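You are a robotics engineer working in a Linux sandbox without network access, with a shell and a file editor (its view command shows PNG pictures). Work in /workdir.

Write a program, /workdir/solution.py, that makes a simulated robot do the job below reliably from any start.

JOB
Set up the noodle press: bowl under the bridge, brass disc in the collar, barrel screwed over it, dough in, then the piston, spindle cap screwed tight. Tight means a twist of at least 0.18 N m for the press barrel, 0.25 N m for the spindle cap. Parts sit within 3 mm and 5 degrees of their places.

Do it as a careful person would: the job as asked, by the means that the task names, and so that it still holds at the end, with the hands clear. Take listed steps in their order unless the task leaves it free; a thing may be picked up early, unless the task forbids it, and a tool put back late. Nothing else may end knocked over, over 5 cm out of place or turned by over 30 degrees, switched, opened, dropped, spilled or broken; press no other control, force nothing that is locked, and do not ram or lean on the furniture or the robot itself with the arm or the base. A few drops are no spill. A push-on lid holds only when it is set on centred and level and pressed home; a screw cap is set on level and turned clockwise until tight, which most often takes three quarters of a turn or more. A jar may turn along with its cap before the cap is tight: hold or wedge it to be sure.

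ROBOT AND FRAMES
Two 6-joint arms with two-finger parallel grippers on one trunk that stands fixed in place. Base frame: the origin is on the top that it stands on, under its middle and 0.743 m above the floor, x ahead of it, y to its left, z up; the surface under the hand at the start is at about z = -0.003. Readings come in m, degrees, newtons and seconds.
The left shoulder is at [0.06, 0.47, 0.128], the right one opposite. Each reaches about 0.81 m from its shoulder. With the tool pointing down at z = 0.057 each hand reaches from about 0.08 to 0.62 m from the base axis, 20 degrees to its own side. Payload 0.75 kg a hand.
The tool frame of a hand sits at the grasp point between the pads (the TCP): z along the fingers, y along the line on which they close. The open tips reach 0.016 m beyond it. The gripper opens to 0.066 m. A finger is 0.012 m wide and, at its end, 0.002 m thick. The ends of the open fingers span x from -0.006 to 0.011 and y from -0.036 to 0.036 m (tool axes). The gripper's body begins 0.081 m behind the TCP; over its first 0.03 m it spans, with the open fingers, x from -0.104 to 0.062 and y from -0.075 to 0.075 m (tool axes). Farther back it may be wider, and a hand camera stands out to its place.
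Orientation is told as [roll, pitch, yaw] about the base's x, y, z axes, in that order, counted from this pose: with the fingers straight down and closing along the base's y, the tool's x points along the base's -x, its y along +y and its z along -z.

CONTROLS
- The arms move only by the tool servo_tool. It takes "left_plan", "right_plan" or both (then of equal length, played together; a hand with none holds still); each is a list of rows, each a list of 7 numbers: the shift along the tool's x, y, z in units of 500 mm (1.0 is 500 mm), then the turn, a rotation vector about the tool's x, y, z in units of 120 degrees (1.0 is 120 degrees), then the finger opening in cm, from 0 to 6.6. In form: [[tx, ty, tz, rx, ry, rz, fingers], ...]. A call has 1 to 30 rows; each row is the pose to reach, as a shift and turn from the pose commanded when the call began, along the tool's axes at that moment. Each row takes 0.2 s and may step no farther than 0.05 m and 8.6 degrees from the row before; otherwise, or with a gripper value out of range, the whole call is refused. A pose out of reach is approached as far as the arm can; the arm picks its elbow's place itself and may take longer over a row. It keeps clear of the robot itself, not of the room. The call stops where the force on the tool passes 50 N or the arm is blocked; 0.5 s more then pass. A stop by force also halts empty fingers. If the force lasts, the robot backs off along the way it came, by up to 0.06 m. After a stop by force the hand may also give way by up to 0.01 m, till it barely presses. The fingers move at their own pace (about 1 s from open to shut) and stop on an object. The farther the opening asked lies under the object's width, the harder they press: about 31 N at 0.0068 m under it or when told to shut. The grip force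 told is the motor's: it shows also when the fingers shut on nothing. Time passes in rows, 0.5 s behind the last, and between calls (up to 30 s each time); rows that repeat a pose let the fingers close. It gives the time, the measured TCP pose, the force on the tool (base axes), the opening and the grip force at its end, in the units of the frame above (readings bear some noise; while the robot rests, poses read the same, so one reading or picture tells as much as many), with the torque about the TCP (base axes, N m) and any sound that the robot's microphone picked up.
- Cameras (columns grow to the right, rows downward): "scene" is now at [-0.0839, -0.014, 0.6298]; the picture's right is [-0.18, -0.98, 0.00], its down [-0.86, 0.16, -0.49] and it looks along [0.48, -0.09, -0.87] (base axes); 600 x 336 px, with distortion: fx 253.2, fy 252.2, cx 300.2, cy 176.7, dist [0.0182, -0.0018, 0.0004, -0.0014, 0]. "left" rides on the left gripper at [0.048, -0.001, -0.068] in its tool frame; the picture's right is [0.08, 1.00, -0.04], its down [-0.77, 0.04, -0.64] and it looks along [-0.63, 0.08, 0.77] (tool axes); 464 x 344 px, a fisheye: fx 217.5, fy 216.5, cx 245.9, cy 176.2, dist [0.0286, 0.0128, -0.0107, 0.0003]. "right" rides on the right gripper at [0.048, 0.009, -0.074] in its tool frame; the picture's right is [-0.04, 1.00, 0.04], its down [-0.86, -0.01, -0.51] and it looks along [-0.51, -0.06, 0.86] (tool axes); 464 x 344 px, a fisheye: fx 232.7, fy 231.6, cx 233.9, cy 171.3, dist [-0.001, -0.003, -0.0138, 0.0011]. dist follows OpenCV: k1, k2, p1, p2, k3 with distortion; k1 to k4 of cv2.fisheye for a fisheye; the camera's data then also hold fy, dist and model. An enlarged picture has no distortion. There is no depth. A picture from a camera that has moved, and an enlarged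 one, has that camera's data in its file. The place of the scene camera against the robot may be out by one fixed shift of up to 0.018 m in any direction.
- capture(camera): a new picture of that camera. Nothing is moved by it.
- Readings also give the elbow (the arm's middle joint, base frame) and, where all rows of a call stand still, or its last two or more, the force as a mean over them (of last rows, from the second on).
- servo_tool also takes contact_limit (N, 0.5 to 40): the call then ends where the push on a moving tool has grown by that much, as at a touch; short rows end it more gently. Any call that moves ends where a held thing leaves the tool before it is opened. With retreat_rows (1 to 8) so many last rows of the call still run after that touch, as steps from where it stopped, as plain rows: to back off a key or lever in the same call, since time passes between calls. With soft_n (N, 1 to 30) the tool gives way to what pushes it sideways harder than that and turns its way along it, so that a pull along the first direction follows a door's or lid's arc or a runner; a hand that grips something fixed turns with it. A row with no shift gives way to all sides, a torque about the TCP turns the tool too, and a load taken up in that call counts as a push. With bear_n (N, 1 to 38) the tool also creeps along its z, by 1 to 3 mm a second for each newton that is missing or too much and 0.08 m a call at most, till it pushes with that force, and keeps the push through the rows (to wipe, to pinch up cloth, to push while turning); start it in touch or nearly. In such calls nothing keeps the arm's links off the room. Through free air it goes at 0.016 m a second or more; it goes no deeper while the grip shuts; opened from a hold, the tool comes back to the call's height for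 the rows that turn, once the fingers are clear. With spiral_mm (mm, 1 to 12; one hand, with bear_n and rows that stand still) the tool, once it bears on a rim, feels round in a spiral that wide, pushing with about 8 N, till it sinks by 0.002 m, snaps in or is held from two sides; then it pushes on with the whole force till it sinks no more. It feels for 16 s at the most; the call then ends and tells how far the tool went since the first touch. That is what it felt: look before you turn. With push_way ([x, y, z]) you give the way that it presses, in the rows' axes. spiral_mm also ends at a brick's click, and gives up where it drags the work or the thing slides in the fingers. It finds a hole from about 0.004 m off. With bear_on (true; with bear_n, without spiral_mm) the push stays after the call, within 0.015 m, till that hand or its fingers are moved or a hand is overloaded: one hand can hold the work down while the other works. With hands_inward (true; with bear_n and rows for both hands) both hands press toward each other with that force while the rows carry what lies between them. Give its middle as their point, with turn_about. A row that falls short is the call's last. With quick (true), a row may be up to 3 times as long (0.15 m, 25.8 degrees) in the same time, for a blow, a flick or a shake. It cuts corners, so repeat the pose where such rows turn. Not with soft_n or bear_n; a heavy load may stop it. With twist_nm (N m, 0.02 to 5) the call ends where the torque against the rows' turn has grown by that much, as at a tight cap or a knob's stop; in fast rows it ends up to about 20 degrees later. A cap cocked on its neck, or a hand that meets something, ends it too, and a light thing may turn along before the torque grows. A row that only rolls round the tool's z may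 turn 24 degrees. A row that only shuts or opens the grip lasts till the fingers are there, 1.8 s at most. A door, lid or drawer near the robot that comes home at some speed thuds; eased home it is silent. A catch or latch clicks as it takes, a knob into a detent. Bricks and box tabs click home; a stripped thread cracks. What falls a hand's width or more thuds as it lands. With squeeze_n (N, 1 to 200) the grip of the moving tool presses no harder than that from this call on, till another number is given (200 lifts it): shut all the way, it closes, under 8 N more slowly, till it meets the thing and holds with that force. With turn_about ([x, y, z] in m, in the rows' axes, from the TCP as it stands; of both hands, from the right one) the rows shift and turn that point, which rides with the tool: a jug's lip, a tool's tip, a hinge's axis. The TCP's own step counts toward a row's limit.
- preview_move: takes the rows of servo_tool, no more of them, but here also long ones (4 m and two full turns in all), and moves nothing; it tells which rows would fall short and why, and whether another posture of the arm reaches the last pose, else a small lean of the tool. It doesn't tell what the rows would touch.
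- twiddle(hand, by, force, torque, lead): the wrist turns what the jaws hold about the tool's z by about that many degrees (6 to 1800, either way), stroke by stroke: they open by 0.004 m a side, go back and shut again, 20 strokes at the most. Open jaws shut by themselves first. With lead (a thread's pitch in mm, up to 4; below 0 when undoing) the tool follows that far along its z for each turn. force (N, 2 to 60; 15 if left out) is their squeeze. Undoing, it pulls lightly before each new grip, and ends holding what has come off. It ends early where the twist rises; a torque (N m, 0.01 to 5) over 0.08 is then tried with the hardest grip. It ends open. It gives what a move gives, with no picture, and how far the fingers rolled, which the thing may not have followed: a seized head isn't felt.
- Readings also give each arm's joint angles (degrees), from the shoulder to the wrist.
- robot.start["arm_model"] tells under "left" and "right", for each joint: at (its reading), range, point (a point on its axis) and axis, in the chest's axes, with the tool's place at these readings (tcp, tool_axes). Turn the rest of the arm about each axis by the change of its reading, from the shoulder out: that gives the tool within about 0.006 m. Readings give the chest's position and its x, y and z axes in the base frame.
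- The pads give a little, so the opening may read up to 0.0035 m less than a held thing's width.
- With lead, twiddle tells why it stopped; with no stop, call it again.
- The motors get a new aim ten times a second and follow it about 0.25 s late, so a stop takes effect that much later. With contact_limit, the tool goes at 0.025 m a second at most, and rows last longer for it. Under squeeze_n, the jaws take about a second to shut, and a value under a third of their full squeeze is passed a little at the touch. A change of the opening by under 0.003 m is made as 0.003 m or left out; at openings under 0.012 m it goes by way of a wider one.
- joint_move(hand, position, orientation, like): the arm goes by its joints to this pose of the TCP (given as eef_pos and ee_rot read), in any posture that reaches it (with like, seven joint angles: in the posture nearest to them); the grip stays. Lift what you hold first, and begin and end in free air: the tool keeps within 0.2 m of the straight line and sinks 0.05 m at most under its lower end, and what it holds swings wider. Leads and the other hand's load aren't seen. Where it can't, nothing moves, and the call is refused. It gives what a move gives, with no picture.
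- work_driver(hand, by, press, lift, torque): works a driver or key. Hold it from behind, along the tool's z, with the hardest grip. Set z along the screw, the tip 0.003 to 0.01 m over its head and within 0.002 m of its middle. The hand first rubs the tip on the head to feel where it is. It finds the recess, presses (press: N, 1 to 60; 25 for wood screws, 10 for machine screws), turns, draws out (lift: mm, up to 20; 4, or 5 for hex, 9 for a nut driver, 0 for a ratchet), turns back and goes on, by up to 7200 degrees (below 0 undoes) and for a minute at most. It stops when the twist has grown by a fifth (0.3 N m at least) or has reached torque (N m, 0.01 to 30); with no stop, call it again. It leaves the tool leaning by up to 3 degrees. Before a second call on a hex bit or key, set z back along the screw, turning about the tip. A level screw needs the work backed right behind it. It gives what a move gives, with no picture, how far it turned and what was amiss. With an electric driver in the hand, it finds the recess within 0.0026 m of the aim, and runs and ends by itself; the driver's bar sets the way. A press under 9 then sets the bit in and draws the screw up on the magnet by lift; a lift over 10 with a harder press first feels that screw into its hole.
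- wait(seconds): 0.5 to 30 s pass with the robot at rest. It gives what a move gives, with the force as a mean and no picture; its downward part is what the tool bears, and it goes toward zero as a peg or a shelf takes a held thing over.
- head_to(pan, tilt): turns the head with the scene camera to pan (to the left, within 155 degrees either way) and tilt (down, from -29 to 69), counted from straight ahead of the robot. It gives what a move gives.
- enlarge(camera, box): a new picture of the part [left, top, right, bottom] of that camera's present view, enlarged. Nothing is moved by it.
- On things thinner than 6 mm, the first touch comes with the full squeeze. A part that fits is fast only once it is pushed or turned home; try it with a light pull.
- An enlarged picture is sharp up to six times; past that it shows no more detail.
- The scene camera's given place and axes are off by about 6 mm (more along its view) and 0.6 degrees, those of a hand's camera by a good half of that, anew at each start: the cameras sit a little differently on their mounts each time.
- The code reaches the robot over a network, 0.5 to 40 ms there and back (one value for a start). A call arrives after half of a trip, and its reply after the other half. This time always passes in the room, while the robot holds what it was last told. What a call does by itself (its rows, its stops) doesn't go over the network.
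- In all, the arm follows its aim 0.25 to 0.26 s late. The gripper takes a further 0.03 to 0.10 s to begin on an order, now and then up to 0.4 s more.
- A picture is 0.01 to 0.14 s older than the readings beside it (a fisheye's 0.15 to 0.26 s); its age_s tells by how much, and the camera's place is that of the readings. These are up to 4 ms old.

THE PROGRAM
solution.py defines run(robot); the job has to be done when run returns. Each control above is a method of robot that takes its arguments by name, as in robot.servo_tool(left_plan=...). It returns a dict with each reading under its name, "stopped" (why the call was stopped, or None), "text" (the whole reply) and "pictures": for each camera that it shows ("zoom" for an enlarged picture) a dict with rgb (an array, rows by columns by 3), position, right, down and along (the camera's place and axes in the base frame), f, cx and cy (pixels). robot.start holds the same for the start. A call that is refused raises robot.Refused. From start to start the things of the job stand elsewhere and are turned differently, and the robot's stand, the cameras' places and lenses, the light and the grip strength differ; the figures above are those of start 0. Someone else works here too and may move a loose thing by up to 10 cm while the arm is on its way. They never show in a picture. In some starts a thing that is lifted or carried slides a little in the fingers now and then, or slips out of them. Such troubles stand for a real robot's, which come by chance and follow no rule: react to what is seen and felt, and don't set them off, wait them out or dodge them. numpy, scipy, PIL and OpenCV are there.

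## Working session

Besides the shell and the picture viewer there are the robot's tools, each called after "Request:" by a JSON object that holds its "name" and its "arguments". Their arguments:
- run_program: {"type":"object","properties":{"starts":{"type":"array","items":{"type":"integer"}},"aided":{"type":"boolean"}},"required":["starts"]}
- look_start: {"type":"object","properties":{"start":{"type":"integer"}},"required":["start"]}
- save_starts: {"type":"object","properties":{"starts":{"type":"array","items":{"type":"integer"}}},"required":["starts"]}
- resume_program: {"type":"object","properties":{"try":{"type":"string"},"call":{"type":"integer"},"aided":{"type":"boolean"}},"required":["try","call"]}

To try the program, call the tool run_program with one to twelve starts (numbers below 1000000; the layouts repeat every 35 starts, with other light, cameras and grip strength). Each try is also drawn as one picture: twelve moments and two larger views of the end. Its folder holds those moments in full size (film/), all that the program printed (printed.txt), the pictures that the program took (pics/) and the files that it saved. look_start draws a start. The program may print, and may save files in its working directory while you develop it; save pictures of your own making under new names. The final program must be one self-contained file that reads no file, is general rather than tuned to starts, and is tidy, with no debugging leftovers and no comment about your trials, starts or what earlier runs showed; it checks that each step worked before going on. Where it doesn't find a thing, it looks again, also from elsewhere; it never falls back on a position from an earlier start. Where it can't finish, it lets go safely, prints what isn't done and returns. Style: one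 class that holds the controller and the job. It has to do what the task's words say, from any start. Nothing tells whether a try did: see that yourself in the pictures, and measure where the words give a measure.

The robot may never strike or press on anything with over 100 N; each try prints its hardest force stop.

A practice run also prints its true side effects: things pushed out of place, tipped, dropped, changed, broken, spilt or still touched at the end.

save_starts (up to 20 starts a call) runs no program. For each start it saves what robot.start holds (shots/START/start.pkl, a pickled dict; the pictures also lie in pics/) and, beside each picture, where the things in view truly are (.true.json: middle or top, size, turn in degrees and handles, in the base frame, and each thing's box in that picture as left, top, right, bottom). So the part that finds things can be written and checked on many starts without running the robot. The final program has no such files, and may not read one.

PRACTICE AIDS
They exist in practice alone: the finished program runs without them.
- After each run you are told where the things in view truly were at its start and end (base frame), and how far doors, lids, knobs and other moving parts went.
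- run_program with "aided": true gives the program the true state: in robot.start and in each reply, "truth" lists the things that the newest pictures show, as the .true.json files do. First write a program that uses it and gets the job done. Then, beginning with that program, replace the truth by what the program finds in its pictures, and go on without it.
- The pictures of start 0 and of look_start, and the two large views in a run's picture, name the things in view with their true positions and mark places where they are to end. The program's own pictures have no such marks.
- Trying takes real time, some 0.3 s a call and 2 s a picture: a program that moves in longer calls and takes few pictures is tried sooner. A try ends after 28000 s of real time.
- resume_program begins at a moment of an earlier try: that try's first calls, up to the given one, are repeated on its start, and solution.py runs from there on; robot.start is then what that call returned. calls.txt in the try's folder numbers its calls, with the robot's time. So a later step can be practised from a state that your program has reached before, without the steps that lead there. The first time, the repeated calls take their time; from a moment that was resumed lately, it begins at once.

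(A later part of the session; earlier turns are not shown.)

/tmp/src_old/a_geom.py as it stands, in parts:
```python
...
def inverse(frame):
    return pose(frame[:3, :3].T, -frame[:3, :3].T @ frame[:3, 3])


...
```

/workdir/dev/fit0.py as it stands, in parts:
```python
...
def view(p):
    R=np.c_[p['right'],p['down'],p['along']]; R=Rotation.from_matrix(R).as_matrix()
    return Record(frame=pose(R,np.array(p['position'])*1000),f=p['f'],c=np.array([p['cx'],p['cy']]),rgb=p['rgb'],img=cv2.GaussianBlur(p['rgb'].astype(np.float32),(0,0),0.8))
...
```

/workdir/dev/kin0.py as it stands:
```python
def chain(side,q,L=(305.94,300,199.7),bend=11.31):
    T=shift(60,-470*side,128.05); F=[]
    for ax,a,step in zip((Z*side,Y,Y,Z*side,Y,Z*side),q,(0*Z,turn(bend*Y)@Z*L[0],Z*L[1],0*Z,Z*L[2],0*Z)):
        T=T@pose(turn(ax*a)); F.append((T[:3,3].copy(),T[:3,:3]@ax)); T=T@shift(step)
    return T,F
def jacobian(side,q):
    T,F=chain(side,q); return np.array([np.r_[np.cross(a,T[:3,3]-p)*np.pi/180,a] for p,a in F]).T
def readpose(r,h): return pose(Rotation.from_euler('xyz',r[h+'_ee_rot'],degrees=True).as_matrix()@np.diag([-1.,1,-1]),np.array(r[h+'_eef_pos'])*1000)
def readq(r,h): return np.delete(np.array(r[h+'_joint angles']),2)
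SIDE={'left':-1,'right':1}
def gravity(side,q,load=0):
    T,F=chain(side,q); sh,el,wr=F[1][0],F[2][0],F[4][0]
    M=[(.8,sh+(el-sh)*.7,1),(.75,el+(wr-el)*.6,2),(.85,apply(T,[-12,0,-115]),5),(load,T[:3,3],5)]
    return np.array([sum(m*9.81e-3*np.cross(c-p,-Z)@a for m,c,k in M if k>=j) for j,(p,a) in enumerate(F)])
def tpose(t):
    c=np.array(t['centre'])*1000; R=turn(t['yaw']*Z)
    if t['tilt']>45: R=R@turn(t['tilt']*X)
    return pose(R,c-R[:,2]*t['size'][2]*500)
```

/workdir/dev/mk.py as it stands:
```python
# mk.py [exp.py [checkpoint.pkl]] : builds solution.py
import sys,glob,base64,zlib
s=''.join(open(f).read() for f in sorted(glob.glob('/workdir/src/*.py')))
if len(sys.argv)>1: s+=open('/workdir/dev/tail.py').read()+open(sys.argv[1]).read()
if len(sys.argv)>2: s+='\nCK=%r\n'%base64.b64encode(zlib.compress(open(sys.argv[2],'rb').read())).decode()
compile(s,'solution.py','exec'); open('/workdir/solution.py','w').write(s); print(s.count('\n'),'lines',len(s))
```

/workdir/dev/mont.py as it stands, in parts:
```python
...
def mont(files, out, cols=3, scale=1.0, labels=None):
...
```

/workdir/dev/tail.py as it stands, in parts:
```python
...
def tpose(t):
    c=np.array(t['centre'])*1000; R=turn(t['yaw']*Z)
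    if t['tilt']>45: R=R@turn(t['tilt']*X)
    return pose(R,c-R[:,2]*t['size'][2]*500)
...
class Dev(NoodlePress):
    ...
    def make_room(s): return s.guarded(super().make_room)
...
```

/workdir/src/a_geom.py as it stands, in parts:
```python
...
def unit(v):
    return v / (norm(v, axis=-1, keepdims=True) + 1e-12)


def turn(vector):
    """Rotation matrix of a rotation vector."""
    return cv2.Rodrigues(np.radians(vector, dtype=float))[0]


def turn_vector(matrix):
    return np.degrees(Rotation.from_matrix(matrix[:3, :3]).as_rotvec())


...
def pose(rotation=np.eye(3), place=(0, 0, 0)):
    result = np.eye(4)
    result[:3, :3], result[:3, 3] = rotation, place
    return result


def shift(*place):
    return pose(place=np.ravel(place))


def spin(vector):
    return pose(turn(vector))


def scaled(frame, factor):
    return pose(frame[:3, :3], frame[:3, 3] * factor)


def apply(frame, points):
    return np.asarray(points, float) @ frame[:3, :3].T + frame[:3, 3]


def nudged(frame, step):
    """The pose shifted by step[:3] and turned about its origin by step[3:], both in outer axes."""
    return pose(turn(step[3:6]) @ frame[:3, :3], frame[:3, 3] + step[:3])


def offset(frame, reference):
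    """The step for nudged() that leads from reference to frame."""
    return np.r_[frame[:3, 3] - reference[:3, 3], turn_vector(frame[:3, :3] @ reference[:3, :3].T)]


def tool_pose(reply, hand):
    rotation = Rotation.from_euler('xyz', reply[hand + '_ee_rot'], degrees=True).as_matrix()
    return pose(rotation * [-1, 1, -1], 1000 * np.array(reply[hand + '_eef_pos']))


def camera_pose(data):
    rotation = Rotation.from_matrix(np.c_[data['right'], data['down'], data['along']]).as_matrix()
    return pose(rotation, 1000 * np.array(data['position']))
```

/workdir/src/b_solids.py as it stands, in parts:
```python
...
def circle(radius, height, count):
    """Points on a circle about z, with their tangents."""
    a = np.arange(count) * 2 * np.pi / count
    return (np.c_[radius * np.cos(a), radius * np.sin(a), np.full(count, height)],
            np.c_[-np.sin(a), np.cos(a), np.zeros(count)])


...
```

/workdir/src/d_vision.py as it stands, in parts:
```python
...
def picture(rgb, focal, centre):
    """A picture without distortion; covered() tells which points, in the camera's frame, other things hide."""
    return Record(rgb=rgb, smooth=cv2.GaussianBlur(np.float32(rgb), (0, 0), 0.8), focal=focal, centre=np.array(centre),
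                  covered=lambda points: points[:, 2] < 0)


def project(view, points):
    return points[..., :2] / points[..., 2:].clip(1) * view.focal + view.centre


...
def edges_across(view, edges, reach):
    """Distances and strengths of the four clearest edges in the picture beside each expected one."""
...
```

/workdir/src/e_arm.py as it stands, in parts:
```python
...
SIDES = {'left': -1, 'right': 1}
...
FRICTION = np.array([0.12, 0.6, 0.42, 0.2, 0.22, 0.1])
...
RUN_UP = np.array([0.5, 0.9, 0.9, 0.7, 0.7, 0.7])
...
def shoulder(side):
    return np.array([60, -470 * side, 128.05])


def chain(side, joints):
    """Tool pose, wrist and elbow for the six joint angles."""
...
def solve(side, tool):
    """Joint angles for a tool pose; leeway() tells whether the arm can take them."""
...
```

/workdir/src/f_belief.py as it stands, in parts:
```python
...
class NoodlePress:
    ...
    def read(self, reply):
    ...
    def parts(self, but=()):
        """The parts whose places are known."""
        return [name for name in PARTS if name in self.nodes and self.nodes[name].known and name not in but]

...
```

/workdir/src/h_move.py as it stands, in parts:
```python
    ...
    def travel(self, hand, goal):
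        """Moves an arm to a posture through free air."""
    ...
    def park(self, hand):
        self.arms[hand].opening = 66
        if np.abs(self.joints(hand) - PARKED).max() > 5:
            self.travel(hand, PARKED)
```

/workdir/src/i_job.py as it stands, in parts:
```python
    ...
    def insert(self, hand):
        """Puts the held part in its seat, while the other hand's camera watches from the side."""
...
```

```bash
cd /workdir && cat > dev/cal.py <<'E'
# batch fit of the arm error model to aided fits
import sys,glob,pickle
exec(''.join(open(f).read() for f in sorted(glob.glob('/workdir/src/*.py')))+open('dev/tail.py').read())
from scipy.optimize import least_squares
for run in sys.argv[1:]:
  F=pickle.load(open(f'runs/{run}/fits.pkl','rb'))
  for hand in SIDES:
    D=[]
    for f in F:
        if f['camera']==hand and f['truth'] and f['fit']['good'] and f['name'] in('stand','bridge') and f['truth']['tilt']==0 and f['fit']['share']>.35 and f['parent'] not in SIDES:
            sn=pickle.loads(f['snap']); t=f['truth']; size=t['size'][0]/(.1836 if f['name']=='stand' else .170)
            D.append((sn['arms'][hand].reading,sn['nodes'][hand+' camera'].local,tpose(t),scaled(f['fit']['place'],size),f['fit']['information'],f['n']))
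    def res(x,split=False):
        o=[]
        for q,cam,T,P,I,n in D:
            G=inverse(chain(SIDES[hand],q+x[:6])[0]@nudged(cam,x[6:]))@T
            e=min((offset(P,G@spin(k*Z)) for k in(0,180)),key=norm)
            o.append(e if split else np.linalg.cholesky(inverse(inverse(I)+np.diag([1,1,1,.2,.2,.2]))).T@e)
        return np.array(o) if split else np.r_[np.ravel(o),x/([3]*6+[5,5,5,1,1,1])]
    r=least_squares(res,np.zeros(12),loss='soft_l1'); e=res(r.x,True)
    print(run,hand,len(D),'q',r.x[:6].round(1),'cam',r.x[6:].round(1),'rms',np.sqrt((e**2).mean(0)).round(1))
    for d,x in list(zip(D,e))[:3]: print('    ',d[5],d[0].round(),x.round(1))
E
python3 dev/cal.py 019_start1 019_start35 019_start8
```

```text
019_start1 left 32 q [ 2.2  0.6 -0.4 -3.1 -2.3 -0.5] cam [ 8.9 -0.7 -0.7 -0.3 -0.6  0.1] rms [1.2 1.1 1.  0.6 0.4 0.8]
     21 [44. 10. 73. 19. 92. 15.] [-0.2  1.   1.   0.2 -0.1  0.7]
     24 [ 97. -12. 140. -60.  44. -76.] [-2.  -3.8  0.  -0.5  0.2  1.5]
     26 [  34.  -43.  142.   42.   55. -150.] [-1.  -0.2 -0.6 -2.  -0.4 -0.1]
019_start1 right 32 q [-1.9 -0.1 -0.4  5.9  1.7 -1.8] cam [-0.8 -0.1 -4.   0.3 -0.1 -0.2] rms [0.8 2.1 3.  0.7 0.6 0.6]
     39 [32. 22. 75. 45. 84. -3.] [ 0.8 -4.   1.9 -0.2 -0.4  0. ]
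     42 [  84.  -25.  133.  -33.   34. -135.] [  2.8 -10.3  14.4  -0.5   1.    0.4]
     44 [ 74.  23.  82.  -7.  56. -73.] [-0.4  0.4 -0.5  0.8  0.5  0.4]
019_start35 left 12 q [-0.4  0.  -0.3  1.2  0.3  0.6] cam [-0.5 -2.1  8.3 -0.1 -0.2  0. ] rms [0.4 0.6 1.1 0.1 0.3 0.2]
     21 [41. 14. 90. 46. 73. -2.] [ 0.5 -1.   2.4  0.1 -0.   0.2]
     23 [ 96. -18. 126. -44.  41. 152.] [-0.3  0.7 -0.2 -0.3 -0.  -0. ]
     25 [ 58.  40.  27.  19. 109. 106.] [-0.1 -0.3 -0.8 -0.3  0.1  0.4]
019_start35 right 10 q [ 0.1 -0.1  0.3 -1.4  0.2 -5.2] cam [-3.8 -2.   4.5  0.1  0.2 -0.2] rms [0.4 1.1 0.5 0.4 0.3 0.1]
     37 [ 25.  17.  84.  40.  99. -25.] [ 0.4 -0.1  0.8 -0.8  0.1  0.1]
     39 [ 91. -33. 146. -42.  31.  67.] [ 0.7  1.7 -0.5  0.2 -0.2 -0.2]
     41 [ 58. -14. 119.  17.  60. 136.] [-0.4  0.3 -0.1  0.7 -0.1  0.1]
019_start8 left 19 q [-0.2  0.2 -0.7 -0.6  2.1 -1.4] cam [ 1.8  6.7  2.4  0.6 -0.2 -0. ] rms [0.9 0.8 0.9 0.5 0.5 0.4]
     21 [36.  8. 97. 46. 76. -7.] [-1.1 -2.7  1.6 -0.9 -0.3 -0.3]
     24 [ 107.  -28.  137.  -45.   44. -105.] [ 2.  -0.8 -1.3  0.5 -1.2 -0.5]
     26 [ 66.  35.  50.  20.  95. -91.] [-0.2  0.1  0.9  0.3  0.2 -0.3]
019_start8 right 21 q [ 0.5  0.1 -0.3 -1.4  0.2  2.1] cam [ 2.   4.4 -0.6  0.4 -0.4  0.1] rms [0.5 0.9 0.9 0.3 0.4 0.4]
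     38 [ 32.  20.  78.  42.  97. -19.] [ 1.4 -1.8  2.7 -0.2  0.2 -0.1]
     41 [ 119.  -41.  144.  -44.   59. -104.] [-0.2 -2.   1.4  0.3 -0.1 -0.7]
     44 [ 71. -25. 141.  21.  21. -27.] [ 0.5  0.9 -0.4  0.2  0.  -0.1]
```

```bash
cd /workdir && cat > /tmp/f.py <<'E'
import sys,glob,pickle
exec(''.join(open(f).read() for f in sorted(glob.glob('/workdir/src/*.py')))+open('dev/tail.py').read())
sys.path.insert(0,'dev'); from mont import mont
ims=[];lab=[]
for n in (1,8,0):
  d=pickle.load(open(f'shots/{n}/start.pkl','rb'))
  for h in SIDES:
    p=d['pictures'][h]; M=inverse(camera_pose(p))@tool_pose(d,h); w=d[h+'_width']*500
    pts=apply(M,[(x,s*w,16-b) for s in(-1,1) for b in (0,10,20,30,40) for x in (-2.5-.35*b,8.5+.37*b)])
    K=np.array([[p['f'],0,p['cx']],[0,p['fy'],p['cy']],[0,0,1]])
    u=cv2.fisheye.projectPoints(pts[None],np.zeros(3),np.zeros(3),K,np.array(p['dist']))[0][0]
    im=cv2.resize(p['rgb'][...,::-1],None,fx=1.6,fy=1.6,interpolation=cv2.INTER_CUBIC)
    for x in u: cv2.circle(im,tuple(((x+.5)*1.6).astype(int)),2,(0,0,255),-1)
    ims.append(im[200:]); lab.append(f'{n} {h}')
mont(ims,'view/a.png',2,1,lab)
E
python3 /tmp/f.py; ls runs/009_start0/pics | head -30
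```

```text
000_left.json
000_left.png
000_right.json
000_right.png
000_scene.json
000_scene.png
005_left.json
005_left.png
006_zoom.json
006_zoom.png
008_right.json
008_right.png
009_zoom.json
009_zoom.png
011_left.json
011_left.png
012_zoom.json
012_zoom.png
015_right.json
015_right.png
016_zoom.json
016_zoom.png
018_left.json
018_left.png
019_zoom.json
019_zoom.png
021_right.json
021_right.png
022_zoom.json
022_zoom.png
```

View /workdir/view/a.png

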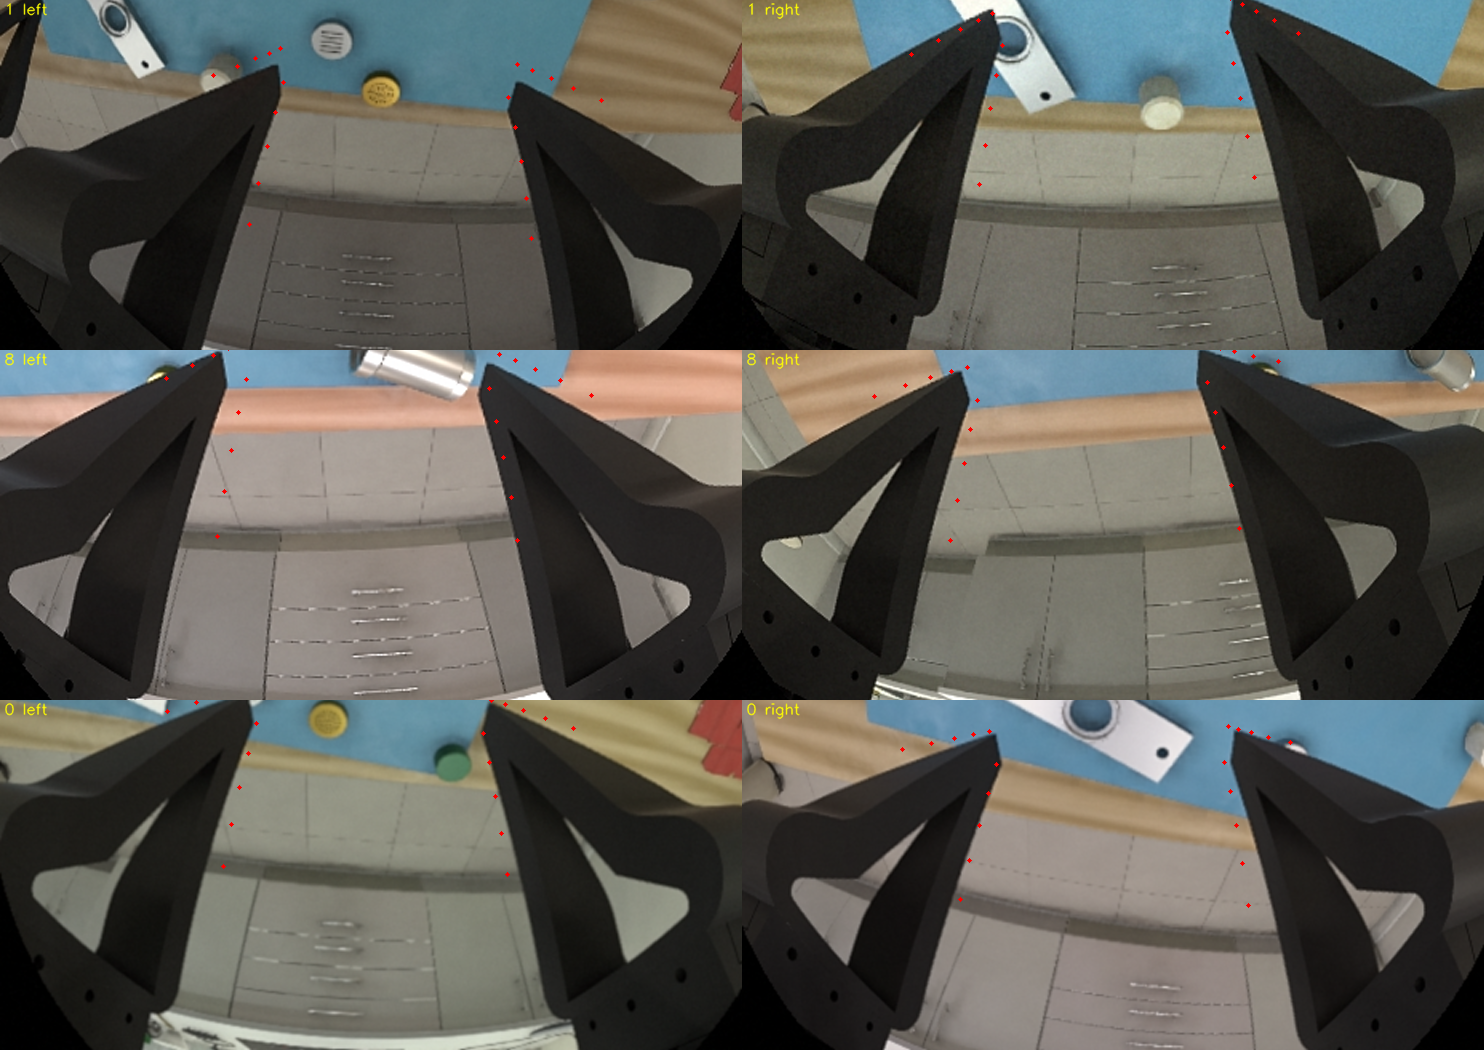

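```bash
cd /workdir && cat > dev/fing.py <<'E'
import sys,glob,pickle
exec(''.join(open(f).read() for f in sorted(glob.glob('/workdir/src/*.py')))+open('dev/tail.py').read())
sys.path.insert(0,'dev'); from mont import mont
from scipy.optimize import least_squares
V=[]
for n in [n for n in range(35) if n not in(4,26)]:
  d=pickle.load(open(f'shots/{n}/start.pkl','rb'))
  for h in SIDES:
    p=d['pictures'][h]; K=np.array([[p['f'],0,p['cx']],[0,p['fy'],p['cy']],[0,0,1]]); K2=np.array([[260,0,260],[0,260,60],[0,0,1.]])
    m=cv2.fisheye.initUndistortRectifyMap(K,np.array(p['dist']),np.eye(3),K2,(520,360),cv2.CV_32FC1)
    V.append(Record(n=n,h=h,view=picture(cv2.remap(p['rgb'],*m,cv2.INTER_CUBIC),260,(260,60)),M=inverse(camera_pose(p))@tool_pose(d,h),w=d[h+'_width']*500))
def lines(P,w,B=32):
    x0,x1,a,b,t,c,dw=P; w=w+dw; L=[]
    for s in(-1,1):
        L+=[((x0,s*w,16),(x0-a*B,s*w,16-B)),((x1,s*(w+t),16),(x1+b*B,s*(w+t+c*B),16-B)),((x0,s*w,16),(x1,s*w,16)),((x1,s*w,16),(x1,s*(w+t),16))]
    k=[12,12,4,1]*2
    return np.vstack([np.linspace(a,b,n+2)[1:-1] for (a,b),n in zip(L,k)]),np.vstack([[np.subtract(b,a)]*n for (a,b),n in zip(L,k)])
P=np.array([-2.5,8.5,.3,.37,2,.25,0]); E=np.zeros((len(V),6))
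def proj(v,P,e):
    p,t=lines(P,v.w); M=pose(turn(e[3:]),e[:3])@v.M; u=project(v.view,apply(M,p)); return u,unit(project(v.view,apply(M,p+.01*t))-u)@[[0,1],[-1,0]]
for v in V:
    g=v.view.smooth.max(2); dark=np.percentile(g[v.view.rgb.any(2)],12); m=np.uint8(g<dark*1.6+22)
    v.sd=cv2.distanceTransform(1-m,2,5)-cv2.distanceTransform(m,2,5)
from scipy.ndimage import map_coordinates as mc
S=np.array([4,4,4,.4,.4,.4])
for i,v in enumerate(V):
    E[i]=min((least_squares(lambda e:np.r_[mc(v.sd,proj(v,P,e)[0].T[::-1],order=1,mode='nearest'),e/S],np.r_[x,y,0,0,0,0.]+1e-3,loss='soft_l1',diff_step=None,x_scale=S,jac='3-point') for x in(-4,0,4) for y in(-4,0)),key=lambda r:r.cost).x
for it,reach in enumerate((6,4,3,2,2,2)):
    for v,e in zip(V,E):
        u,nr=proj(v,P,e); d,s=edges_across(v.view,Record(pixels=u,normals=nr),reach); v.t=u+nr*d[:,:1]; v.nr=nr; v.s=(s[:,0]>.7)*1.
    def r(v,P,e): return np.r_[((proj(v,P,e)[0]-v.t)*v.nr).sum(1)*v.s/.5,e/S]
    for _ in range(3):
        H=np.diag(1/np.square([1,1,.2,.2,1,.2,.5])); g=H@(P-[-3.5,8.5,.3,.3,2,.25,0]); parts=[]
        for v,e in zip(V,E):
            r0=r(v,P,e); w=(1+r0**2/2)**-.5; w[-6:]=1
            A=np.array([r(v,P+d,e)-r0 for d in np.eye(7)*1e-3]).T*1e3*w[:,None]; B=np.array([r(v,P,e+d)-r0 for d in np.eye(6)*1e-3]).T*1e3*w[:,None]; r0=r0*w
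            Q=np.eye(len(r0))-B@np.linalg.pinv(B); H+=A.T@Q@A; g+=A.T@Q@r0; parts.append((A,B,r0))
        dP=-np.linalg.solve(H,g); P+=dP
        for e,(A,B,r0) in zip(E,parts): e-=np.linalg.pinv(B)@(r0+A@dP)
    rms=np.array([np.sqrt((r(v,P,e)[:-6]**2).mean())*.5 for v,e in zip(V,E)]); print(P.round(3).tolist(),np.median(rms).round(2),rms.max().round(2),E.mean(0),E.std(0))
for v,e in zip(V,E):
    if v.n in(1,8,0): print(v.n,v.h,offset(inverse(pose(turn(e[3:]),e[:3])@v.M),inverse(v.M)).round(1))
pickle.dump([(vars(v.view)|{'covered':None},v.M,v.w,pose(turn(e[3:]),e[:3])@v.M) for v,e in zip(V,E)],open('dev/fing.pkl','wb'))
print(np.abs(E).max(0))
E
python3 dev/fing.py
```

```text
[-1.47, 7.481, 0.121, 0.243, 4.075, 0.302, 0.433] 0.22 1.39 [-0.01  0.13 -0.62 -0.01 -0.1  -0.02] [1.81 2.01 3.02 0.36 0.62 0.24]
[-1.738, 7.883, 0.162, 0.261, 2.614, 0.257, 0.111] 0.19 0.65 [-0.06 -0.25 -0.14 -0.   -0.08 -0.01] [1.76 1.99 3.14 0.39 0.61 0.27]
[-1.728, 8.095, 0.164, 0.26, 1.854, 0.261, 0.096] 0.18 0.83 [-0.05 -0.28 -0.2  -0.   -0.09 -0.01] [1.75 1.97 3.13 0.39 0.6  0.28]
[-1.731, 8.104, 0.164, 0.261, 1.795, 0.259, 0.099] 0.18 0.39 [-0.05 -0.28 -0.19 -0.   -0.09 -0.01] [1.75 1.97 3.13 0.39 0.59 0.28]
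[-1.732, 8.106, 0.164, 0.261, 1.785, 0.259, 0.099] 0.17 0.4 [-0.05 -0.28 -0.2  -0.   -0.09 -0.01] [1.75 1.98 3.14 0.39 0.59 0.28]
[-1.732, 8.107, 0.164, 0.261, 1.783, 0.259, 0.099] 0.17 0.4 [-0.05 -0.28 -0.2  -0.   -0.09 -0.01] [1.74 1.98 3.14 0.39 0.59 0.28]
0 left [ 1.2  0.4  0.2 -0.2 -0.2  0. ]
0 right [ 1.1 -2.8 -0.  -0.4 -0.2 -0.3]
1 left [2.8 1.2 1.3 0.5 0.8 0. ]
1 right [-2.1 -1.4 -0.7 -0.4  0.4 -0.2]
8 left [ 0.5  4.6  2.6  0.2  0.3 -0.1]
8 right [ 2.2  0.3 -1.3 -1.2 -0.5 -0.6]
[4.55 4.71 7.93 1.02 1.29 0.79]
```

```bash
cd /workdir && cat > dev/cal2.py <<'E'
# batch fit of richer arm error models to aided fits
import sys,glob,pickle
exec(''.join(open(f).read() for f in sorted(glob.glob('/workdir/src/*.py')))+open('dev/tail.py').read())
from scipy.optimize import least_squares
FG={(1,'left'):[2.8,1.2,1.3,.5,.8,0],(1,'right'):[-2.1,-1.4,-.7,-.4,.4,-.2],(8,'left'):[.5,4.6,2.6,.2,.3,-.1],(8,'right'):[2.2,.3,-1.3,-1.2,-.5,-.6]}
def grav(side,q):
    def U(q):
        t,w,e=chain(side,q); return .7*apply(t,(0,0,-120))[2]+.4*w[2]+.7*e[2]
    return np.array([U(q-d)-U(q+d) for d in np.eye(6)*.5])*57.3*9.81e-3
TERMS={'hand':[4]*3,'grav':[.2,.2,.3,1.5,1.5,0.01],'base':[3,3,3,.5,.5,.01],'gain':[.5]*6,'back':[.3]*6}
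for n,run in((1,'019_start1'),(8,'019_start8')):
  F=pickle.load(open(f'runs/{run}/fits.pkl','rb'))
  for hand in SIDES:
    D=[]
    for f in F:
        if f['camera']==hand and f['truth'] and f['fit']['good'] and f['fit']['score']>.6 and f['name'] in('stand','bridge') and f['truth']['tilt']==0 and f['fit']['share']>.35 and f['parent'] not in SIDES:
            sn=pickle.loads(f['snap']); t=f['truth']; size=t['size'][0]/(.1836 if f['name']=='stand' else .170); a=sn['arms'][hand]
            if D and np.abs(D[-1][0]-a.reading).max()<1: continue
            D.append((a.reading,sn['nodes'][hand+' camera'].local,tpose(t),scaled(f['fit']['place'],size),f['fit']['information'],grav(a.side,a.reading),np.sign(a.command-a.reading)))
    for use in([],['hand'],['grav'],['base'],['gain'],['back'],['hand','grav'],['hand','back'],['hand','gain'],['grav','back','base','gain']):
        S=np.r_[[1.5,1,1,3,3,3],[.4]*3,np.concatenate([[]]+[TERMS[k] for k in use])]
        def un(x):
            p={k:np.zeros(len(v)) for k,v in TERMS.items()}; i=9
            for k in use: p[k]=x[i:i+len(p[k])]; i+=len(p[k])
            return p
        def res(x):
            o=[];p=un(x)
            for q,cam,T,P,I,g,b in D:
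                sh=shift(shoulder(SIDES[hand]))
                G=inverse(nudged(sh,p['base'])@inverse(sh)@chain(SIDES[hand],q+x[:6]+g*p['grav']+b*p['back']+(q-[60,0,100,0,70,0])/60*p['gain'])[0]@pose(turn(x[6:9]),p['hand'])@nudged(cam,np.array(FG[n,hand])))@T
                e=min((offset(P,G@spin(k*Z)) for k in(0,180)),key=norm)
                o.append(np.linalg.cholesky(inverse(inverse(I)+np.diag([.4,.4,.4,.1,.1,.1]))).T@e)
            return np.r_[np.ravel(o),x/S]
        r=least_squares(res,np.zeros(len(S))); print(n,hand,len(D),f'{2*r.cost:.0f}',*[f'{k}{un(r.x)[k].round(1)}' for k in use] if len(use)<3 else use)
E
python3 dev/cal2.py | sed 's/  */ /g'
```

```text
1 left 16 262
1 left 16 176 hand[ 1.9 -0.2 -3.6]
1 left 16 149 grav[-0. 0.1 0.4 1.9 0.6 0. ]
1 left 16 76 base[-9.6 -0.1 -0.4 0.8 0.4 -0. ]
1 left 16 117 gain[ 0.6 0.2 -0.3 -0.6 -0.1 0.2]
1 left 16 212 back[-0.1 0.1 -0. -0.2 0.1 0.1]
1 left 16 136 hand[ 1.1 -0. -1.5] grav[0. 0.1 0.3 1.5 0.5 0. ]
1 left 16 148 hand[ 1.8 0. -3.3] back[-0.1 0.1 -0.1 -0.1 0.1 0.1]
1 left 16 112 hand[ 0.7 -0.1 0.1] gain[ 0.6 0.2 -0.1 -0.6 -0. 0.2]
1 left 16 55 grav back base gain
1 right 13 247
1 right 13 175 hand[ 0.8 0.2 -3.2]
1 right 13 168 grav[0. 0.1 0.3 1.5 0.5 0. ]
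1 right 13 70 base[ 0.3 -6.2 -1.2 0. 0.4 -0. ]
1 right 13 111 gain[ 0.5 0.2 -0.2 -0.4 0.5 -0.2]
1 right 13 192 back[-0.1 -0. -0.1 -0.3 0.1 -0. ]
1 right 13 146 hand[ 1.1 0.2 -2.1] grav[-0. 0. 0.2 1.1 -0.1 0. ]
1 right 13 155 hand[ 0.9 -0. -2.5] back[-0.1 -0. -0. -0.2 0.1 -0. ]
1 right 13 97 hand[0.9 0.9 0.8] gain[ 0.7 0.5 0. -0.5 0.6 -0.2]
1 right 13 53 grav back base gain
8 left 10 90
8 left 10 87 hand[ 0.5 0.2 -0.7]
8 left 10 78 grav[ 0. -0. -0.3 0.6 -0.1 0. ]
8 left 10 54 base[ 7.3 0.9 -0.5 0.4 0.5 -0. ]
8 left 10 78 gain[-0. 0.1 0.1 -0.2 -0. 0.1]
8 left 10 73 back[-0.1 0. 0. -0.2 -0. -0.2]
8 left 10 76 hand[0.6 0.1 0. ] grav[-0. -0. -0.3 0.6 -0. 0. ]
8 left 10 71 hand[ 0.5 0.3 -0.2] back[-0.1 0. 0. -0.2 -0. -0.2]
8 left 10 75 hand[0.5 0.2 0.7] gain[ 0.1 0.2 0.2 -0.3 -0. 0.1]
8 left 10 39 grav back base gain
8 right 11 72
8 right 11 61 hand[-0.2 1.2 -0.1]
8 right 11 65 grav[-0. -0. -0.3 0.3 0.3 0. ]
8 right 11 63 base[-1. 1.3 0.4 -0.1 0.2 0. ]
8 right 11 67 gain[-0. 0. 0.1 -0. -0. -0.1]
8 right 11 61 back[ 0. 0. 0. -0.1 -0.1 -0.1]
8 right 11 55 hand[-0.1 1.3 -0. ] grav[ 0. -0. -0.2 0.2 0.1 0. ]
8 right 11 56 hand[-0. 1.1 -0.1] back[ 0. 0. 0. -0.1 -0. -0.1]
8 right 11 57 hand[-0. 1.4 0.1] gain[ 0. -0.1 0.1 -0. 0. -0.1]
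8 right 11 53 grav back base gain
```

```bash
cd /workdir && cat > /tmp/m.py <<'E'
import pickle,numpy as np
np.set_printoptions(suppress=True,precision=2,linewidth=200)
FR=np.array([0.12, 0.6, 0.42, 0.2, 0.22, 0.1])
for r in (1,35,8):
  M=pickle.load(open(f'runs/019_start{r}/moves.pkl','rb'))
  for h in('left','right'):
   for nm,sel in(('n2',lambda m:m['n']==2 and np.abs(m['want']-m['q0']).max()<2.5),('n3-8',lambda m:3<=m['n']<=8)):
    o=f'{r} {h[0]} {nm:4}'
    for j in range(6):
      o+=' |'
      for s in(1,-1):
        x=np.array([FR[j]+(m['want']-m['q'])[j]*s for m in M if m['h']==h and sel(m) and not m['touching'] and abs((m['c']-m['q'])[j]-s*FR[j])<1e-6 and abs((m['want']-m['q0'])[j])>1e-4])
        o+=f' {np.median(x):5.2f}~{x.std():.2f}' if len(x)>2 else '      -    '
    print(o)
E
python3 /tmp/m.py
```

```text
1 l n2   |  0.00~0.26  0.05~0.16 |  0.54~0.22  0.63~0.18 |  0.54~0.16      -     |  0.20~0.45  0.13~0.17 |      -      0.25~0.30 |  0.14~0.24  0.12~0.49
1 l n3-8 |  0.13~0.32  0.12~0.24 |  0.73~0.32  0.74~0.40 |  0.35~0.37  0.41~0.38 |  0.05~0.74  0.26~0.48 |  0.24~0.32  0.22~0.27 |  0.32~0.30  0.25~0.47
1 r n2   |      -      0.08~0.04 |  0.59~0.25  0.82~0.17 |      -          -     |  0.28~0.26  0.19~0.34 |  0.23~0.28  0.26~0.24 |  0.22~0.27  0.13~0.22
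1 r n3-8 |  0.05~0.22 -0.09~0.23 |  0.38~0.31  0.44~0.38 |  0.37~0.32  0.32~0.28 | -0.35~0.33 -0.11~0.32 |  0.20~0.29  0.25~0.24 |  0.36~0.33 -0.08~0.43
35 l n2   |      -          -     |      -          -     |      -          -     |      -          -     |      -          -     |      -          -    
35 l n3-8 |      -          -     |      -          -     |      -          -     |      -          -     |      -          -     |      -          -    
35 r n2   |  0.23~0.08      -     |  0.57~0.20      -     |      -          -     |  0.16~0.13  0.30~0.12 |      -      0.12~0.20 |      -      0.08~0.25
35 r n3-8 |      -      0.37~0.16 |  0.49~0.09  0.62~0.39 |  0.48~0.28  0.63~0.08 |  0.24~0.30 -0.01~0.23 |  0.19~0.19  0.33~0.18 |  0.02~0.16  0.21~0.27
8 l n2   |  0.11~0.15      -     |  0.56~0.26  0.75~0.36 | -0.19~0.50      -     |  0.17~0.26  0.11~0.11 |      -      0.24~0.36 |  0.07~0.12  0.11~0.24
8 l n3-8 |  0.10~0.21 -0.10~0.24 |  0.55~0.35  0.60~0.37 |  0.46~0.33  0.47~0.39 | -0.09~0.37 -0.30~0.37 |  0.41~0.33  0.11~0.30 |  0.16~0.34  0.17~0.24
8 r n2   |  0.12~0.02  0.19~0.15 |  0.63~0.29      -     |      -          -     |  0.13~0.21  0.26~0.18 |      -      0.15~0.25 |  0.15~0.14  0.07~0.17
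8 r n3-8 |  0.14~0.21 -0.10~0.24 |  0.14~0.23  0.37~0.39 |  0.21~0.35  0.19~0.33 | -0.36~0.30 -0.23~0.40 |  0.54~0.27  0.54~0.29 |  0.23~0.28  0.09~0.39
```

```bash
cd /workdir && grep -h settled runs/019_start1/log.txt | awk '{printf "%s:%s ",$1,$4}'; echo; cat > /tmp/m.py <<'E'
import pickle,numpy as np,sys,re
np.set_printoptions(suppress=True,precision=2,linewidth=200)
M=pickle.load(open(f'runs/{sys.argv[1]}/moves.pkl','rb'))
f=lambda v:' '.join(f'{x:5.2f}' if abs(x)>.005 else '    .' for x in v)
first=1
for m in M:
    if int(sys.argv[2])<=m['call']<=int(sys.argv[3]):
        if first: print(m['q'].round()); first=0
        print(m['call'],m['h'][0],m['n'],'want',f(m['want']-m['q0']),' got',f(m['q']-m['q0']))
E
cp /tmp/m.py dev/mv.py; python3 dev/mv.py 019_start1 70 95; python3 dev/mv.py 019_start8 382 408
```

```text
87:2 100:2 113:7 126:7 139:7 154:7 174:3 186:1 214:7 232:7 255:2 273:7 310:7 338:7 364:6 382:7 410:6 437:7 455:7 479:5 498:7 507:3 530:4 542:1 557:4 577:2 594:6 620:7 638:7 
[ 86.  -4. 124. -26.  61.   6.]
81 r 16 want 80.25  9.45 23.19 -22.21 -33.78  5.71  got 80.24  9.85 23.64 -22.93 -33.37  6.24
84 r 1 want -0.72  2.84  0.65 -1.70 -4.19  1.44  got -0.87  2.93  0.49 -1.59 -4.23  0.75
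86 r 2 want     .  0.71     .     . -0.13  0.83  got -0.02  0.92  0.33 -0.21 -0.10  1.45
87 r 2 want     . -0.32     .     . -0.54 -0.45  got  0.03 -0.53  0.11 -0.07 -0.77 -0.26
88 r 5 want -1.82  3.41  2.03 -1.36 -5.56  0.66  got -1.76  3.49  2.04 -1.47 -5.36  0.41
90 r 5 want     . -4.75 -3.48  2.31  7.58 -3.96  got -0.25 -4.99 -3.42  2.87  7.16 -4.50
92 r 15 want -2.97 30.52 -44.76  4.27  4.24 -40.51  got -2.86 31.45 -45.38  3.96  5.00 -40.00
94 l 15 want 19.52 59.07 -30.17 55.58  5.78 -33.23  got 19.66 59.55 -31.27 55.20  6.22 -32.37
[ 79.  35.  46.   0.  98. 168.]
383 l 2 want     .     .  0.77 -0.41 -0.58     .  got -0.06  0.08  1.65 -0.29 -0.87  0.08
384 l 2 want     . -0.56     .     . -0.46     .  got -0.03 -0.08 -0.19  0.02  0.17 -0.03
385 l 2 want     . -0.38     .     . -0.47     .  got -0.04 -0.06 -1.13  0.10 -0.22 -0.12
386 l 2 want     . -0.16  0.83     .     .     .  got  0.02 -0.79  1.83 -0.07 -0.75  0.30
387 l 2 want     .     .     .     . -0.15 -0.32  got -0.01 -0.13  0.23  0.06 -0.80 -0.41
388 l 2 want     .     .     .     .  0.44     .  got  0.02  0.03 -0.27 -0.04  1.36  0.02
389 l 2 want     .  0.23     .     . -0.66     .  got  0.01 -0.03 -0.01  0.04 -1.07  0.01
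390 l 5 want -0.09 -0.37  6.44  0.16 -5.11  0.04  got -0.17 -0.30  6.46  0.27 -5.59  0.18
393 l 56 want  0.07 -0.15  0.71 -0.09 -0.37 -330.15  got -0.05 -0.30  0.72  0.06 -0.26 -329.95
395 l 4 want     .  1.06 -7.99     .  6.93     .  got  0.02  0.86 -8.37 -0.18  7.26     .
399 l 56 want  0.12  0.16  0.26  0.06  0.01 330.22  got  0.07  0.61  0.14  0.06  0.14 330.29
401 l 2 want     .     .     .  0.17     .     .  got -0.01 -0.08  0.13 -0.08 -0.18 -0.02
402 l 2 want     .     .     .  0.27  0.13     .  got  0.04  0.10 -0.05  0.71 -0.01  0.14
403 l 2 want     .     .     . -0.54  0.20 -0.20  got  0.02     .  0.02 -1.11  0.36 -0.23
404 l 2 want     .     .     .  0.52 -0.19     .  got -0.04  0.07 -0.22  0.71  0.19  0.07
405 l 2 want     .     .     . -0.12 -0.20     .  got  0.04  0.02  0.24 -0.04 -0.57  0.03
406 l 2 want     . -0.17     . -0.19  0.16     .  got  0.01  0.40  0.06  0.03  0.37  0.02
407 l 2 want     . -0.60     . -0.24 -0.25     .  got -0.02 -0.14 -0.16 -0.57  0.08     .
408 l 4 want -0.03 -1.91  8.16  0.43 -7.34 -0.08  got -0.04 -2.25  8.23  0.58 -7.80  0.03
```

```bash
cd /workdir && ls dev/e*.py | tr '\n' ' '; cat > dev/e20.py <<'E'
def main(s):
    s.make_room(); out=[]; rnd=np.random.default_rng(1)
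    for hand,q in(('right',[83,26,77,-20,68,-35]),('left',[79,25,60,5,92,40])):
        a=s.arms[hand]; s.travel(hand,np.array(q,float)); c0=a.command.copy(); cmd=c0.copy()
        def send(cs):
            nonlocal cmd
            o=inverse(chain(a.side,cmd)[0]); rows=[]
            for c in cs:
                r=o@chain(a.side,c)[0]; rows.append(np.r_[r[:3,3]/500,turn_vector(r)/120,6.6].tolist())
            s.read(s.robot.servo_tool(**{hand+'_plan':rows})); cmd=cs[-1]
        D=np.array([.3,.7,.55,.35,.35,.3])
        for k in range(14):
            for kind in('fast','slow','creep','dith','dith2','dith3'):
                t=c0+rnd.uniform(-.5,.5,6); q0=a.reading; R=RUN_UP+2*FRICTION
                if kind=='fast': cs=[t-R,t,t]
                if kind=='slow': cs=[t-R*x for x in(1,1,.6,.3,.1,0,0)]
                if kind=='creep': cs=[t-R*x for x in(1,1,.7,.5,.4,.32,.24,.16,.08,0,0)]
                if kind=='dith': cs=[t+D*x*(-1)**i for i,x in enumerate(np.linspace(2.4,.6,10))]+[t]
                if kind=='dith2': cs=[t+D*x*(-1)**(i//2) for i,x in enumerate(np.repeat(np.linspace(2,.6,8),2))]+[t]
                if kind=='dith3': cs=[t+D*x*(-1)**i for i,x in enumerate(np.linspace(3.5,.5,18))]+[t]
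                send(cs); out.append((hand,kind,t,a.reading,q0,s.robot.last[hand+'_joint angles']))
        a.command=cmd; s.park(hand)
    pickle.dump(out,open('fine.pkl','wb'))
E
python3 dev/mk.py dev/e20.py
```

```text
dev/e1.py dev/e2.py dev/e3.py dev/e4.py 1378 lines 73353
```

Request:
{"name": "run_program", "arguments": {"starts": [1,8]}}

```text
start 1: the program ran to its end; ended at 20 s after 9 calls; force stops 0; side effects: none; picture: runs/020_start1/film.png
truly, at the start (base frame, m): noodle press stand middle [0.252, 0.051, 0.05], turned 90.0 degrees; blue-rimmed bowl middle [0.144, -0.114, 0.027], turned -72.0 degrees; press bridge middle [0.382, -0.127, 0.015], turned -159.0 degrees; brass noodle disc middle [0.474, 0.186, 0.013], turned -21.0 degrees; rice dough roll middle [0.453, 0.009, 0.027], turned 37.0 degrees; green piston middle [0.155, 0.186, 0.017], turned 126.0 degrees; press barrel middle [0.288, 0.449, 0.022], turned -86.0 degrees; spindle cap middle [0.141, 0.312, 0.02], turned -92.0 degrees; blue board middle [0.304, 0.063, 0.001], turned 84.0 degrees; slotted steel disc middle [0.412, 0.135, 0.013], turned 84.0 degrees
truly, at the end (base frame, m): noodle press stand middle [0.252, 0.051, 0.05], turned 90.0 degrees; blue-rimmed bowl middle [0.144, -0.114, 0.027], turned -72.0 degrees; press bridge middle [0.382, -0.127, 0.015], turned -159.0 degrees; brass noodle disc middle [0.474, 0.186, 0.013], turned -21.0 degrees; rice dough roll middle [0.453, 0.009, 0.027], turned 37.0 degrees; green piston middle [0.155, 0.186, 0.017], turned 126.0 degrees; press barrel middle [0.288, 0.449, 0.022], turned -86.0 degrees; spindle cap middle [0.141, 0.312, 0.02], turned -92.0 degrees; blue board middle [0.304, 0.063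, 0.001], turned 84.0 degrees; slotted steel disc middle [0.412, 0.135, 0.013], turned 84.0 degrees; red gift box left inner wall middle [0.431, 0.779, -0.002], turned to -0.0 degrees (shut 90.0, open 0.0)
truly, parts that move: red gift box left inner wall turns from 90 (shut) to 0 (open) degrees: -0 at the start, -0 to -0 on the way, -0 at the end
.append((hand,kind,t,a.reading,q0,s.robot.last[hand+'_joint angles']))
    ~~~~^^^^
  File "solution.py", line 1365, in send
    s.read(s.robot.servo_tool(**{hand+'_plan':rows})); cmd=cs[-1]
           ~~~~~~~~~~~~~~~~~~^^^^^^^^^^^^^^^^^^^^^^^
  File "solution.py", line 1288, in f
    try: r=getattr(s._r,k)(**kw)
           ~~~~~~~~~~~~~~~^^^^^^
           ~~~~~~~~~~~~^^
Refused: row 2 steps farther than a row can; nothing moved

start 8: the program ran to its end; ended at 19 s after 9 calls; force stops 0; side effects: none; picture: runs/020_start8/film.png
truly, at the start (base frame, m): noodle press stand middle [0.165, -0.035, 0.049], turned -86.0 degrees; blue-rimmed bowl middle [0.13, -0.265, 0.026], turned -102.0 degrees; press bridge middle [0.318, -0.219, 0.014], turned 73.0 degrees; brass noodle disc middle [0.448, -0.006, 0.012], turned -120.0 degrees; rice dough roll middle [0.285, 0.186, 0.026], turned -52.0 degrees; green piston middle [0.119, 0.106, 0.016], turned -148.0 degrees; press barrel middle [0.408, 0.206, 0.031], turned 158.0 degrees; spindle cap middle [0.274, 0.42, 0.017], turned -164.0 degrees; slotted steel disc middle [0.381, 0.108, 0.012], turned 90.0 degrees; blue board middle [0.283, 0.028, 0.0], turned 90.0 degrees
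truly, at the end (base frame, m): noodle press stand middle [0.165, -0.035, 0.049], turned -86.0 degrees; blue-rimmed bowl middle [0.13, -0.265, 0.026], turned -102.0 degrees; press bridge middle [0.318, -0.219, 0.014], turned 73.0 degrees; brass noodle disc middle [0.448, -0.006, 0.012], turned -120.0 degrees; rice dough roll middle [0.285, 0.186, 0.026], turned -52.0 degrees; green piston middle [0.119, 0.106, 0.016], turned -148.0 degrees; press barrel middle [0.408, 0.206, 0.031], turned 158.0 degrees; spindle cap middle [0.274, 0.42, 0.017], turned -164.0 degrees; blue board middle [0.283, 0.028, 0.0], turned 90.0 degrees; slotted steel disc middle [0.381, 0.108, 0.012], turned 90.0 degrees; red gift box left inner wall middle [0.35, 0.757, -0.003], turned to -0.0 degrees (shut 90.0, open 0.0); red gift box left wall top middle [0.349, 0.789, -0.003], turned to -0.0 degrees (shut 90.0, open 0.0)
truly, parts that move: red gift box left inner wall turns from 90 (shut) to 0 (open) degrees: -0 at the start, -0 to -0 on the way, -0 at the end; red gift box left wall top turns from 90 (shut) to 0 (open) degrees: -0 at the start, -0 to -0 on the way, -0 at the end
.append((hand,kind,t,a.reading,q0,s.robot.last[hand+'_joint angles']))
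    ~~~~^^^^
  File "solution.py", line 1365, in send
    s.read(s.robot.servo_tool(**{hand+'_plan':rows})); cmd=cs[-1]
           ~~~~~~~~~~~~~~~~~~^^^^^^^^^^^^^^^^^^^^^^^
  File "solution.py", line 1288, in f
    try: r=getattr(s._r,k)(**kw)
           ~~~~~~~~~~~~~~~^^^^^^
           ~~~~~~~~~~~~^^
Refused: row 2 steps farther than a row can; nothing moved
```

```bash
cd /workdir && sed -i 's/D=np.array(\[.3,.7,.55,.35,.35,.3\])/D=np.array([.3,.7,-.55,-.35,.35,.3])/; s/np.linspace(3.5,.5,18)/np.linspace(3,.6,18)/' dev/e20.py && python3 dev/mk.py dev/e20.py
```

```text
1378 lines 73353
```

Request:
{"name": "run_program", "arguments": {"starts": [1,8], "aided": true}}

```text
start 1: the program ran to its end; ended at 499 s after 176 calls; force stops 0; side effects: none; picture: runs/021_start1/film.png
truly, at the start (base frame, m): noodle press stand middle [0.252, 0.051, 0.05], turned 90.0 degrees; blue-rimmed bowl middle [0.144, -0.114, 0.027], turned -72.0 degrees; press bridge middle [0.382, -0.127, 0.015], turned -159.0 degrees; brass noodle disc middle [0.474, 0.186, 0.013], turned -21.0 degrees; rice dough roll middle [0.453, 0.009, 0.027], turned 37.0 degrees; green piston middle [0.155, 0.186, 0.017], turned 126.0 degrees; press barrel middle [0.288, 0.449, 0.022], turned -86.0 degrees; spindle cap middle [0.141, 0.312, 0.02], turned -92.0 degrees; blue board middle [0.304, 0.063, 0.001], turned 84.0 degrees; slotted steel disc middle [0.412, 0.135, 0.013], turned 84.0 degrees
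truly, at the end (base frame, m): noodle press stand middle [0.252, 0.051, 0.05], turned 90.0 degrees; blue-rimmed bowl middle [0.144, -0.114, 0.027], turned -72.0 degrees; press bridge middle [0.382, -0.127, 0.015], turned -159.0 degrees; brass noodle disc middle [0.474, 0.186, 0.013], turned -21.0 degrees; rice dough roll middle [0.453, 0.009, 0.027], turned 37.0 degrees; green piston middle [0.155, 0.186, 0.017], turned 126.0 degrees; press barrel middle [0.288, 0.449, 0.022], turned -86.0 degrees; spindle cap middle [0.141, 0.312, 0.02], turned -92.0 degrees; slotted steel disc middle [0.412, 0.135, 0.013], turned 84.0 degrees; red gift box left inner wall middle [0.431, 0.779, -0.002], turned to -0.0 degrees (shut 90.0, open 0.0)
truly, parts that move: red gift box left inner wall turns from 90 (shut) to 0 (open) degrees: -0 at the start, -0 to -0 on the way, -0 at the end

start 8: the program ran to its end; ended at 501 s after 176 calls; force stops 0; side effects: none; picture: runs/021_start8/film.png
truly, at the start (base frame, m): noodle press stand middle [0.165, -0.035, 0.049], turned -86.0 degrees; blue-rimmed bowl middle [0.13, -0.265, 0.026], turned -102.0 degrees; press bridge middle [0.318, -0.219, 0.014], turned 73.0 degrees; brass noodle disc middle [0.448, -0.006, 0.012], turned -120.0 degrees; rice dough roll middle [0.285, 0.186, 0.026], turned -52.0 degrees; green piston middle [0.119, 0.106, 0.016], turned -148.0 degrees; press barrel middle [0.408, 0.206, 0.031], turned 158.0 degrees; spindle cap middle [0.274, 0.42, 0.017], turned -164.0 degrees; slotted steel disc middle [0.381, 0.108, 0.012], turned 90.0 degrees; blue board middle [0.283, 0.028, 0.0], turned 90.0 degrees
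truly, at the end (base frame, m): noodle press stand middle [0.165, -0.035, 0.049], turned -86.0 degrees; blue-rimmed bowl middle [0.13, -0.265, 0.026], turned -102.0 degrees; press bridge middle [0.318, -0.219, 0.014], turned 73.0 degrees; brass noodle disc middle [0.448, -0.006, 0.012], turned -120.0 degrees; rice dough roll middle [0.285, 0.186, 0.026], turned -52.0 degrees; green piston middle [0.119, 0.106, 0.016], turned -148.0 degrees; press barrel middle [0.408, 0.206, 0.031], turned 158.0 degrees; spindle cap middle [0.274, 0.42, 0.017], turned -164.0 degrees; red gift box left inner wall middle [0.35, 0.757, -0.003], turned to -0.0 degrees (shut 90.0, open 0.0); slotted steel disc middle [0.381, 0.108, 0.012], turned 90.0 degrees; red gift box left wall top middle [0.349, 0.789, -0.003], turned to -0.0 degrees (shut 90.0, open 0.0)
truly, parts that move: red gift box left inner wall turns from 90 (shut) to 0 (open) degrees: -0 at the start, -0 to -0 on the way, -0 at the end; red gift box left wall top turns from 90 (shut) to 0 (open) degrees: -0 at the start, -0 to -0 on the way, -0 at the end
```

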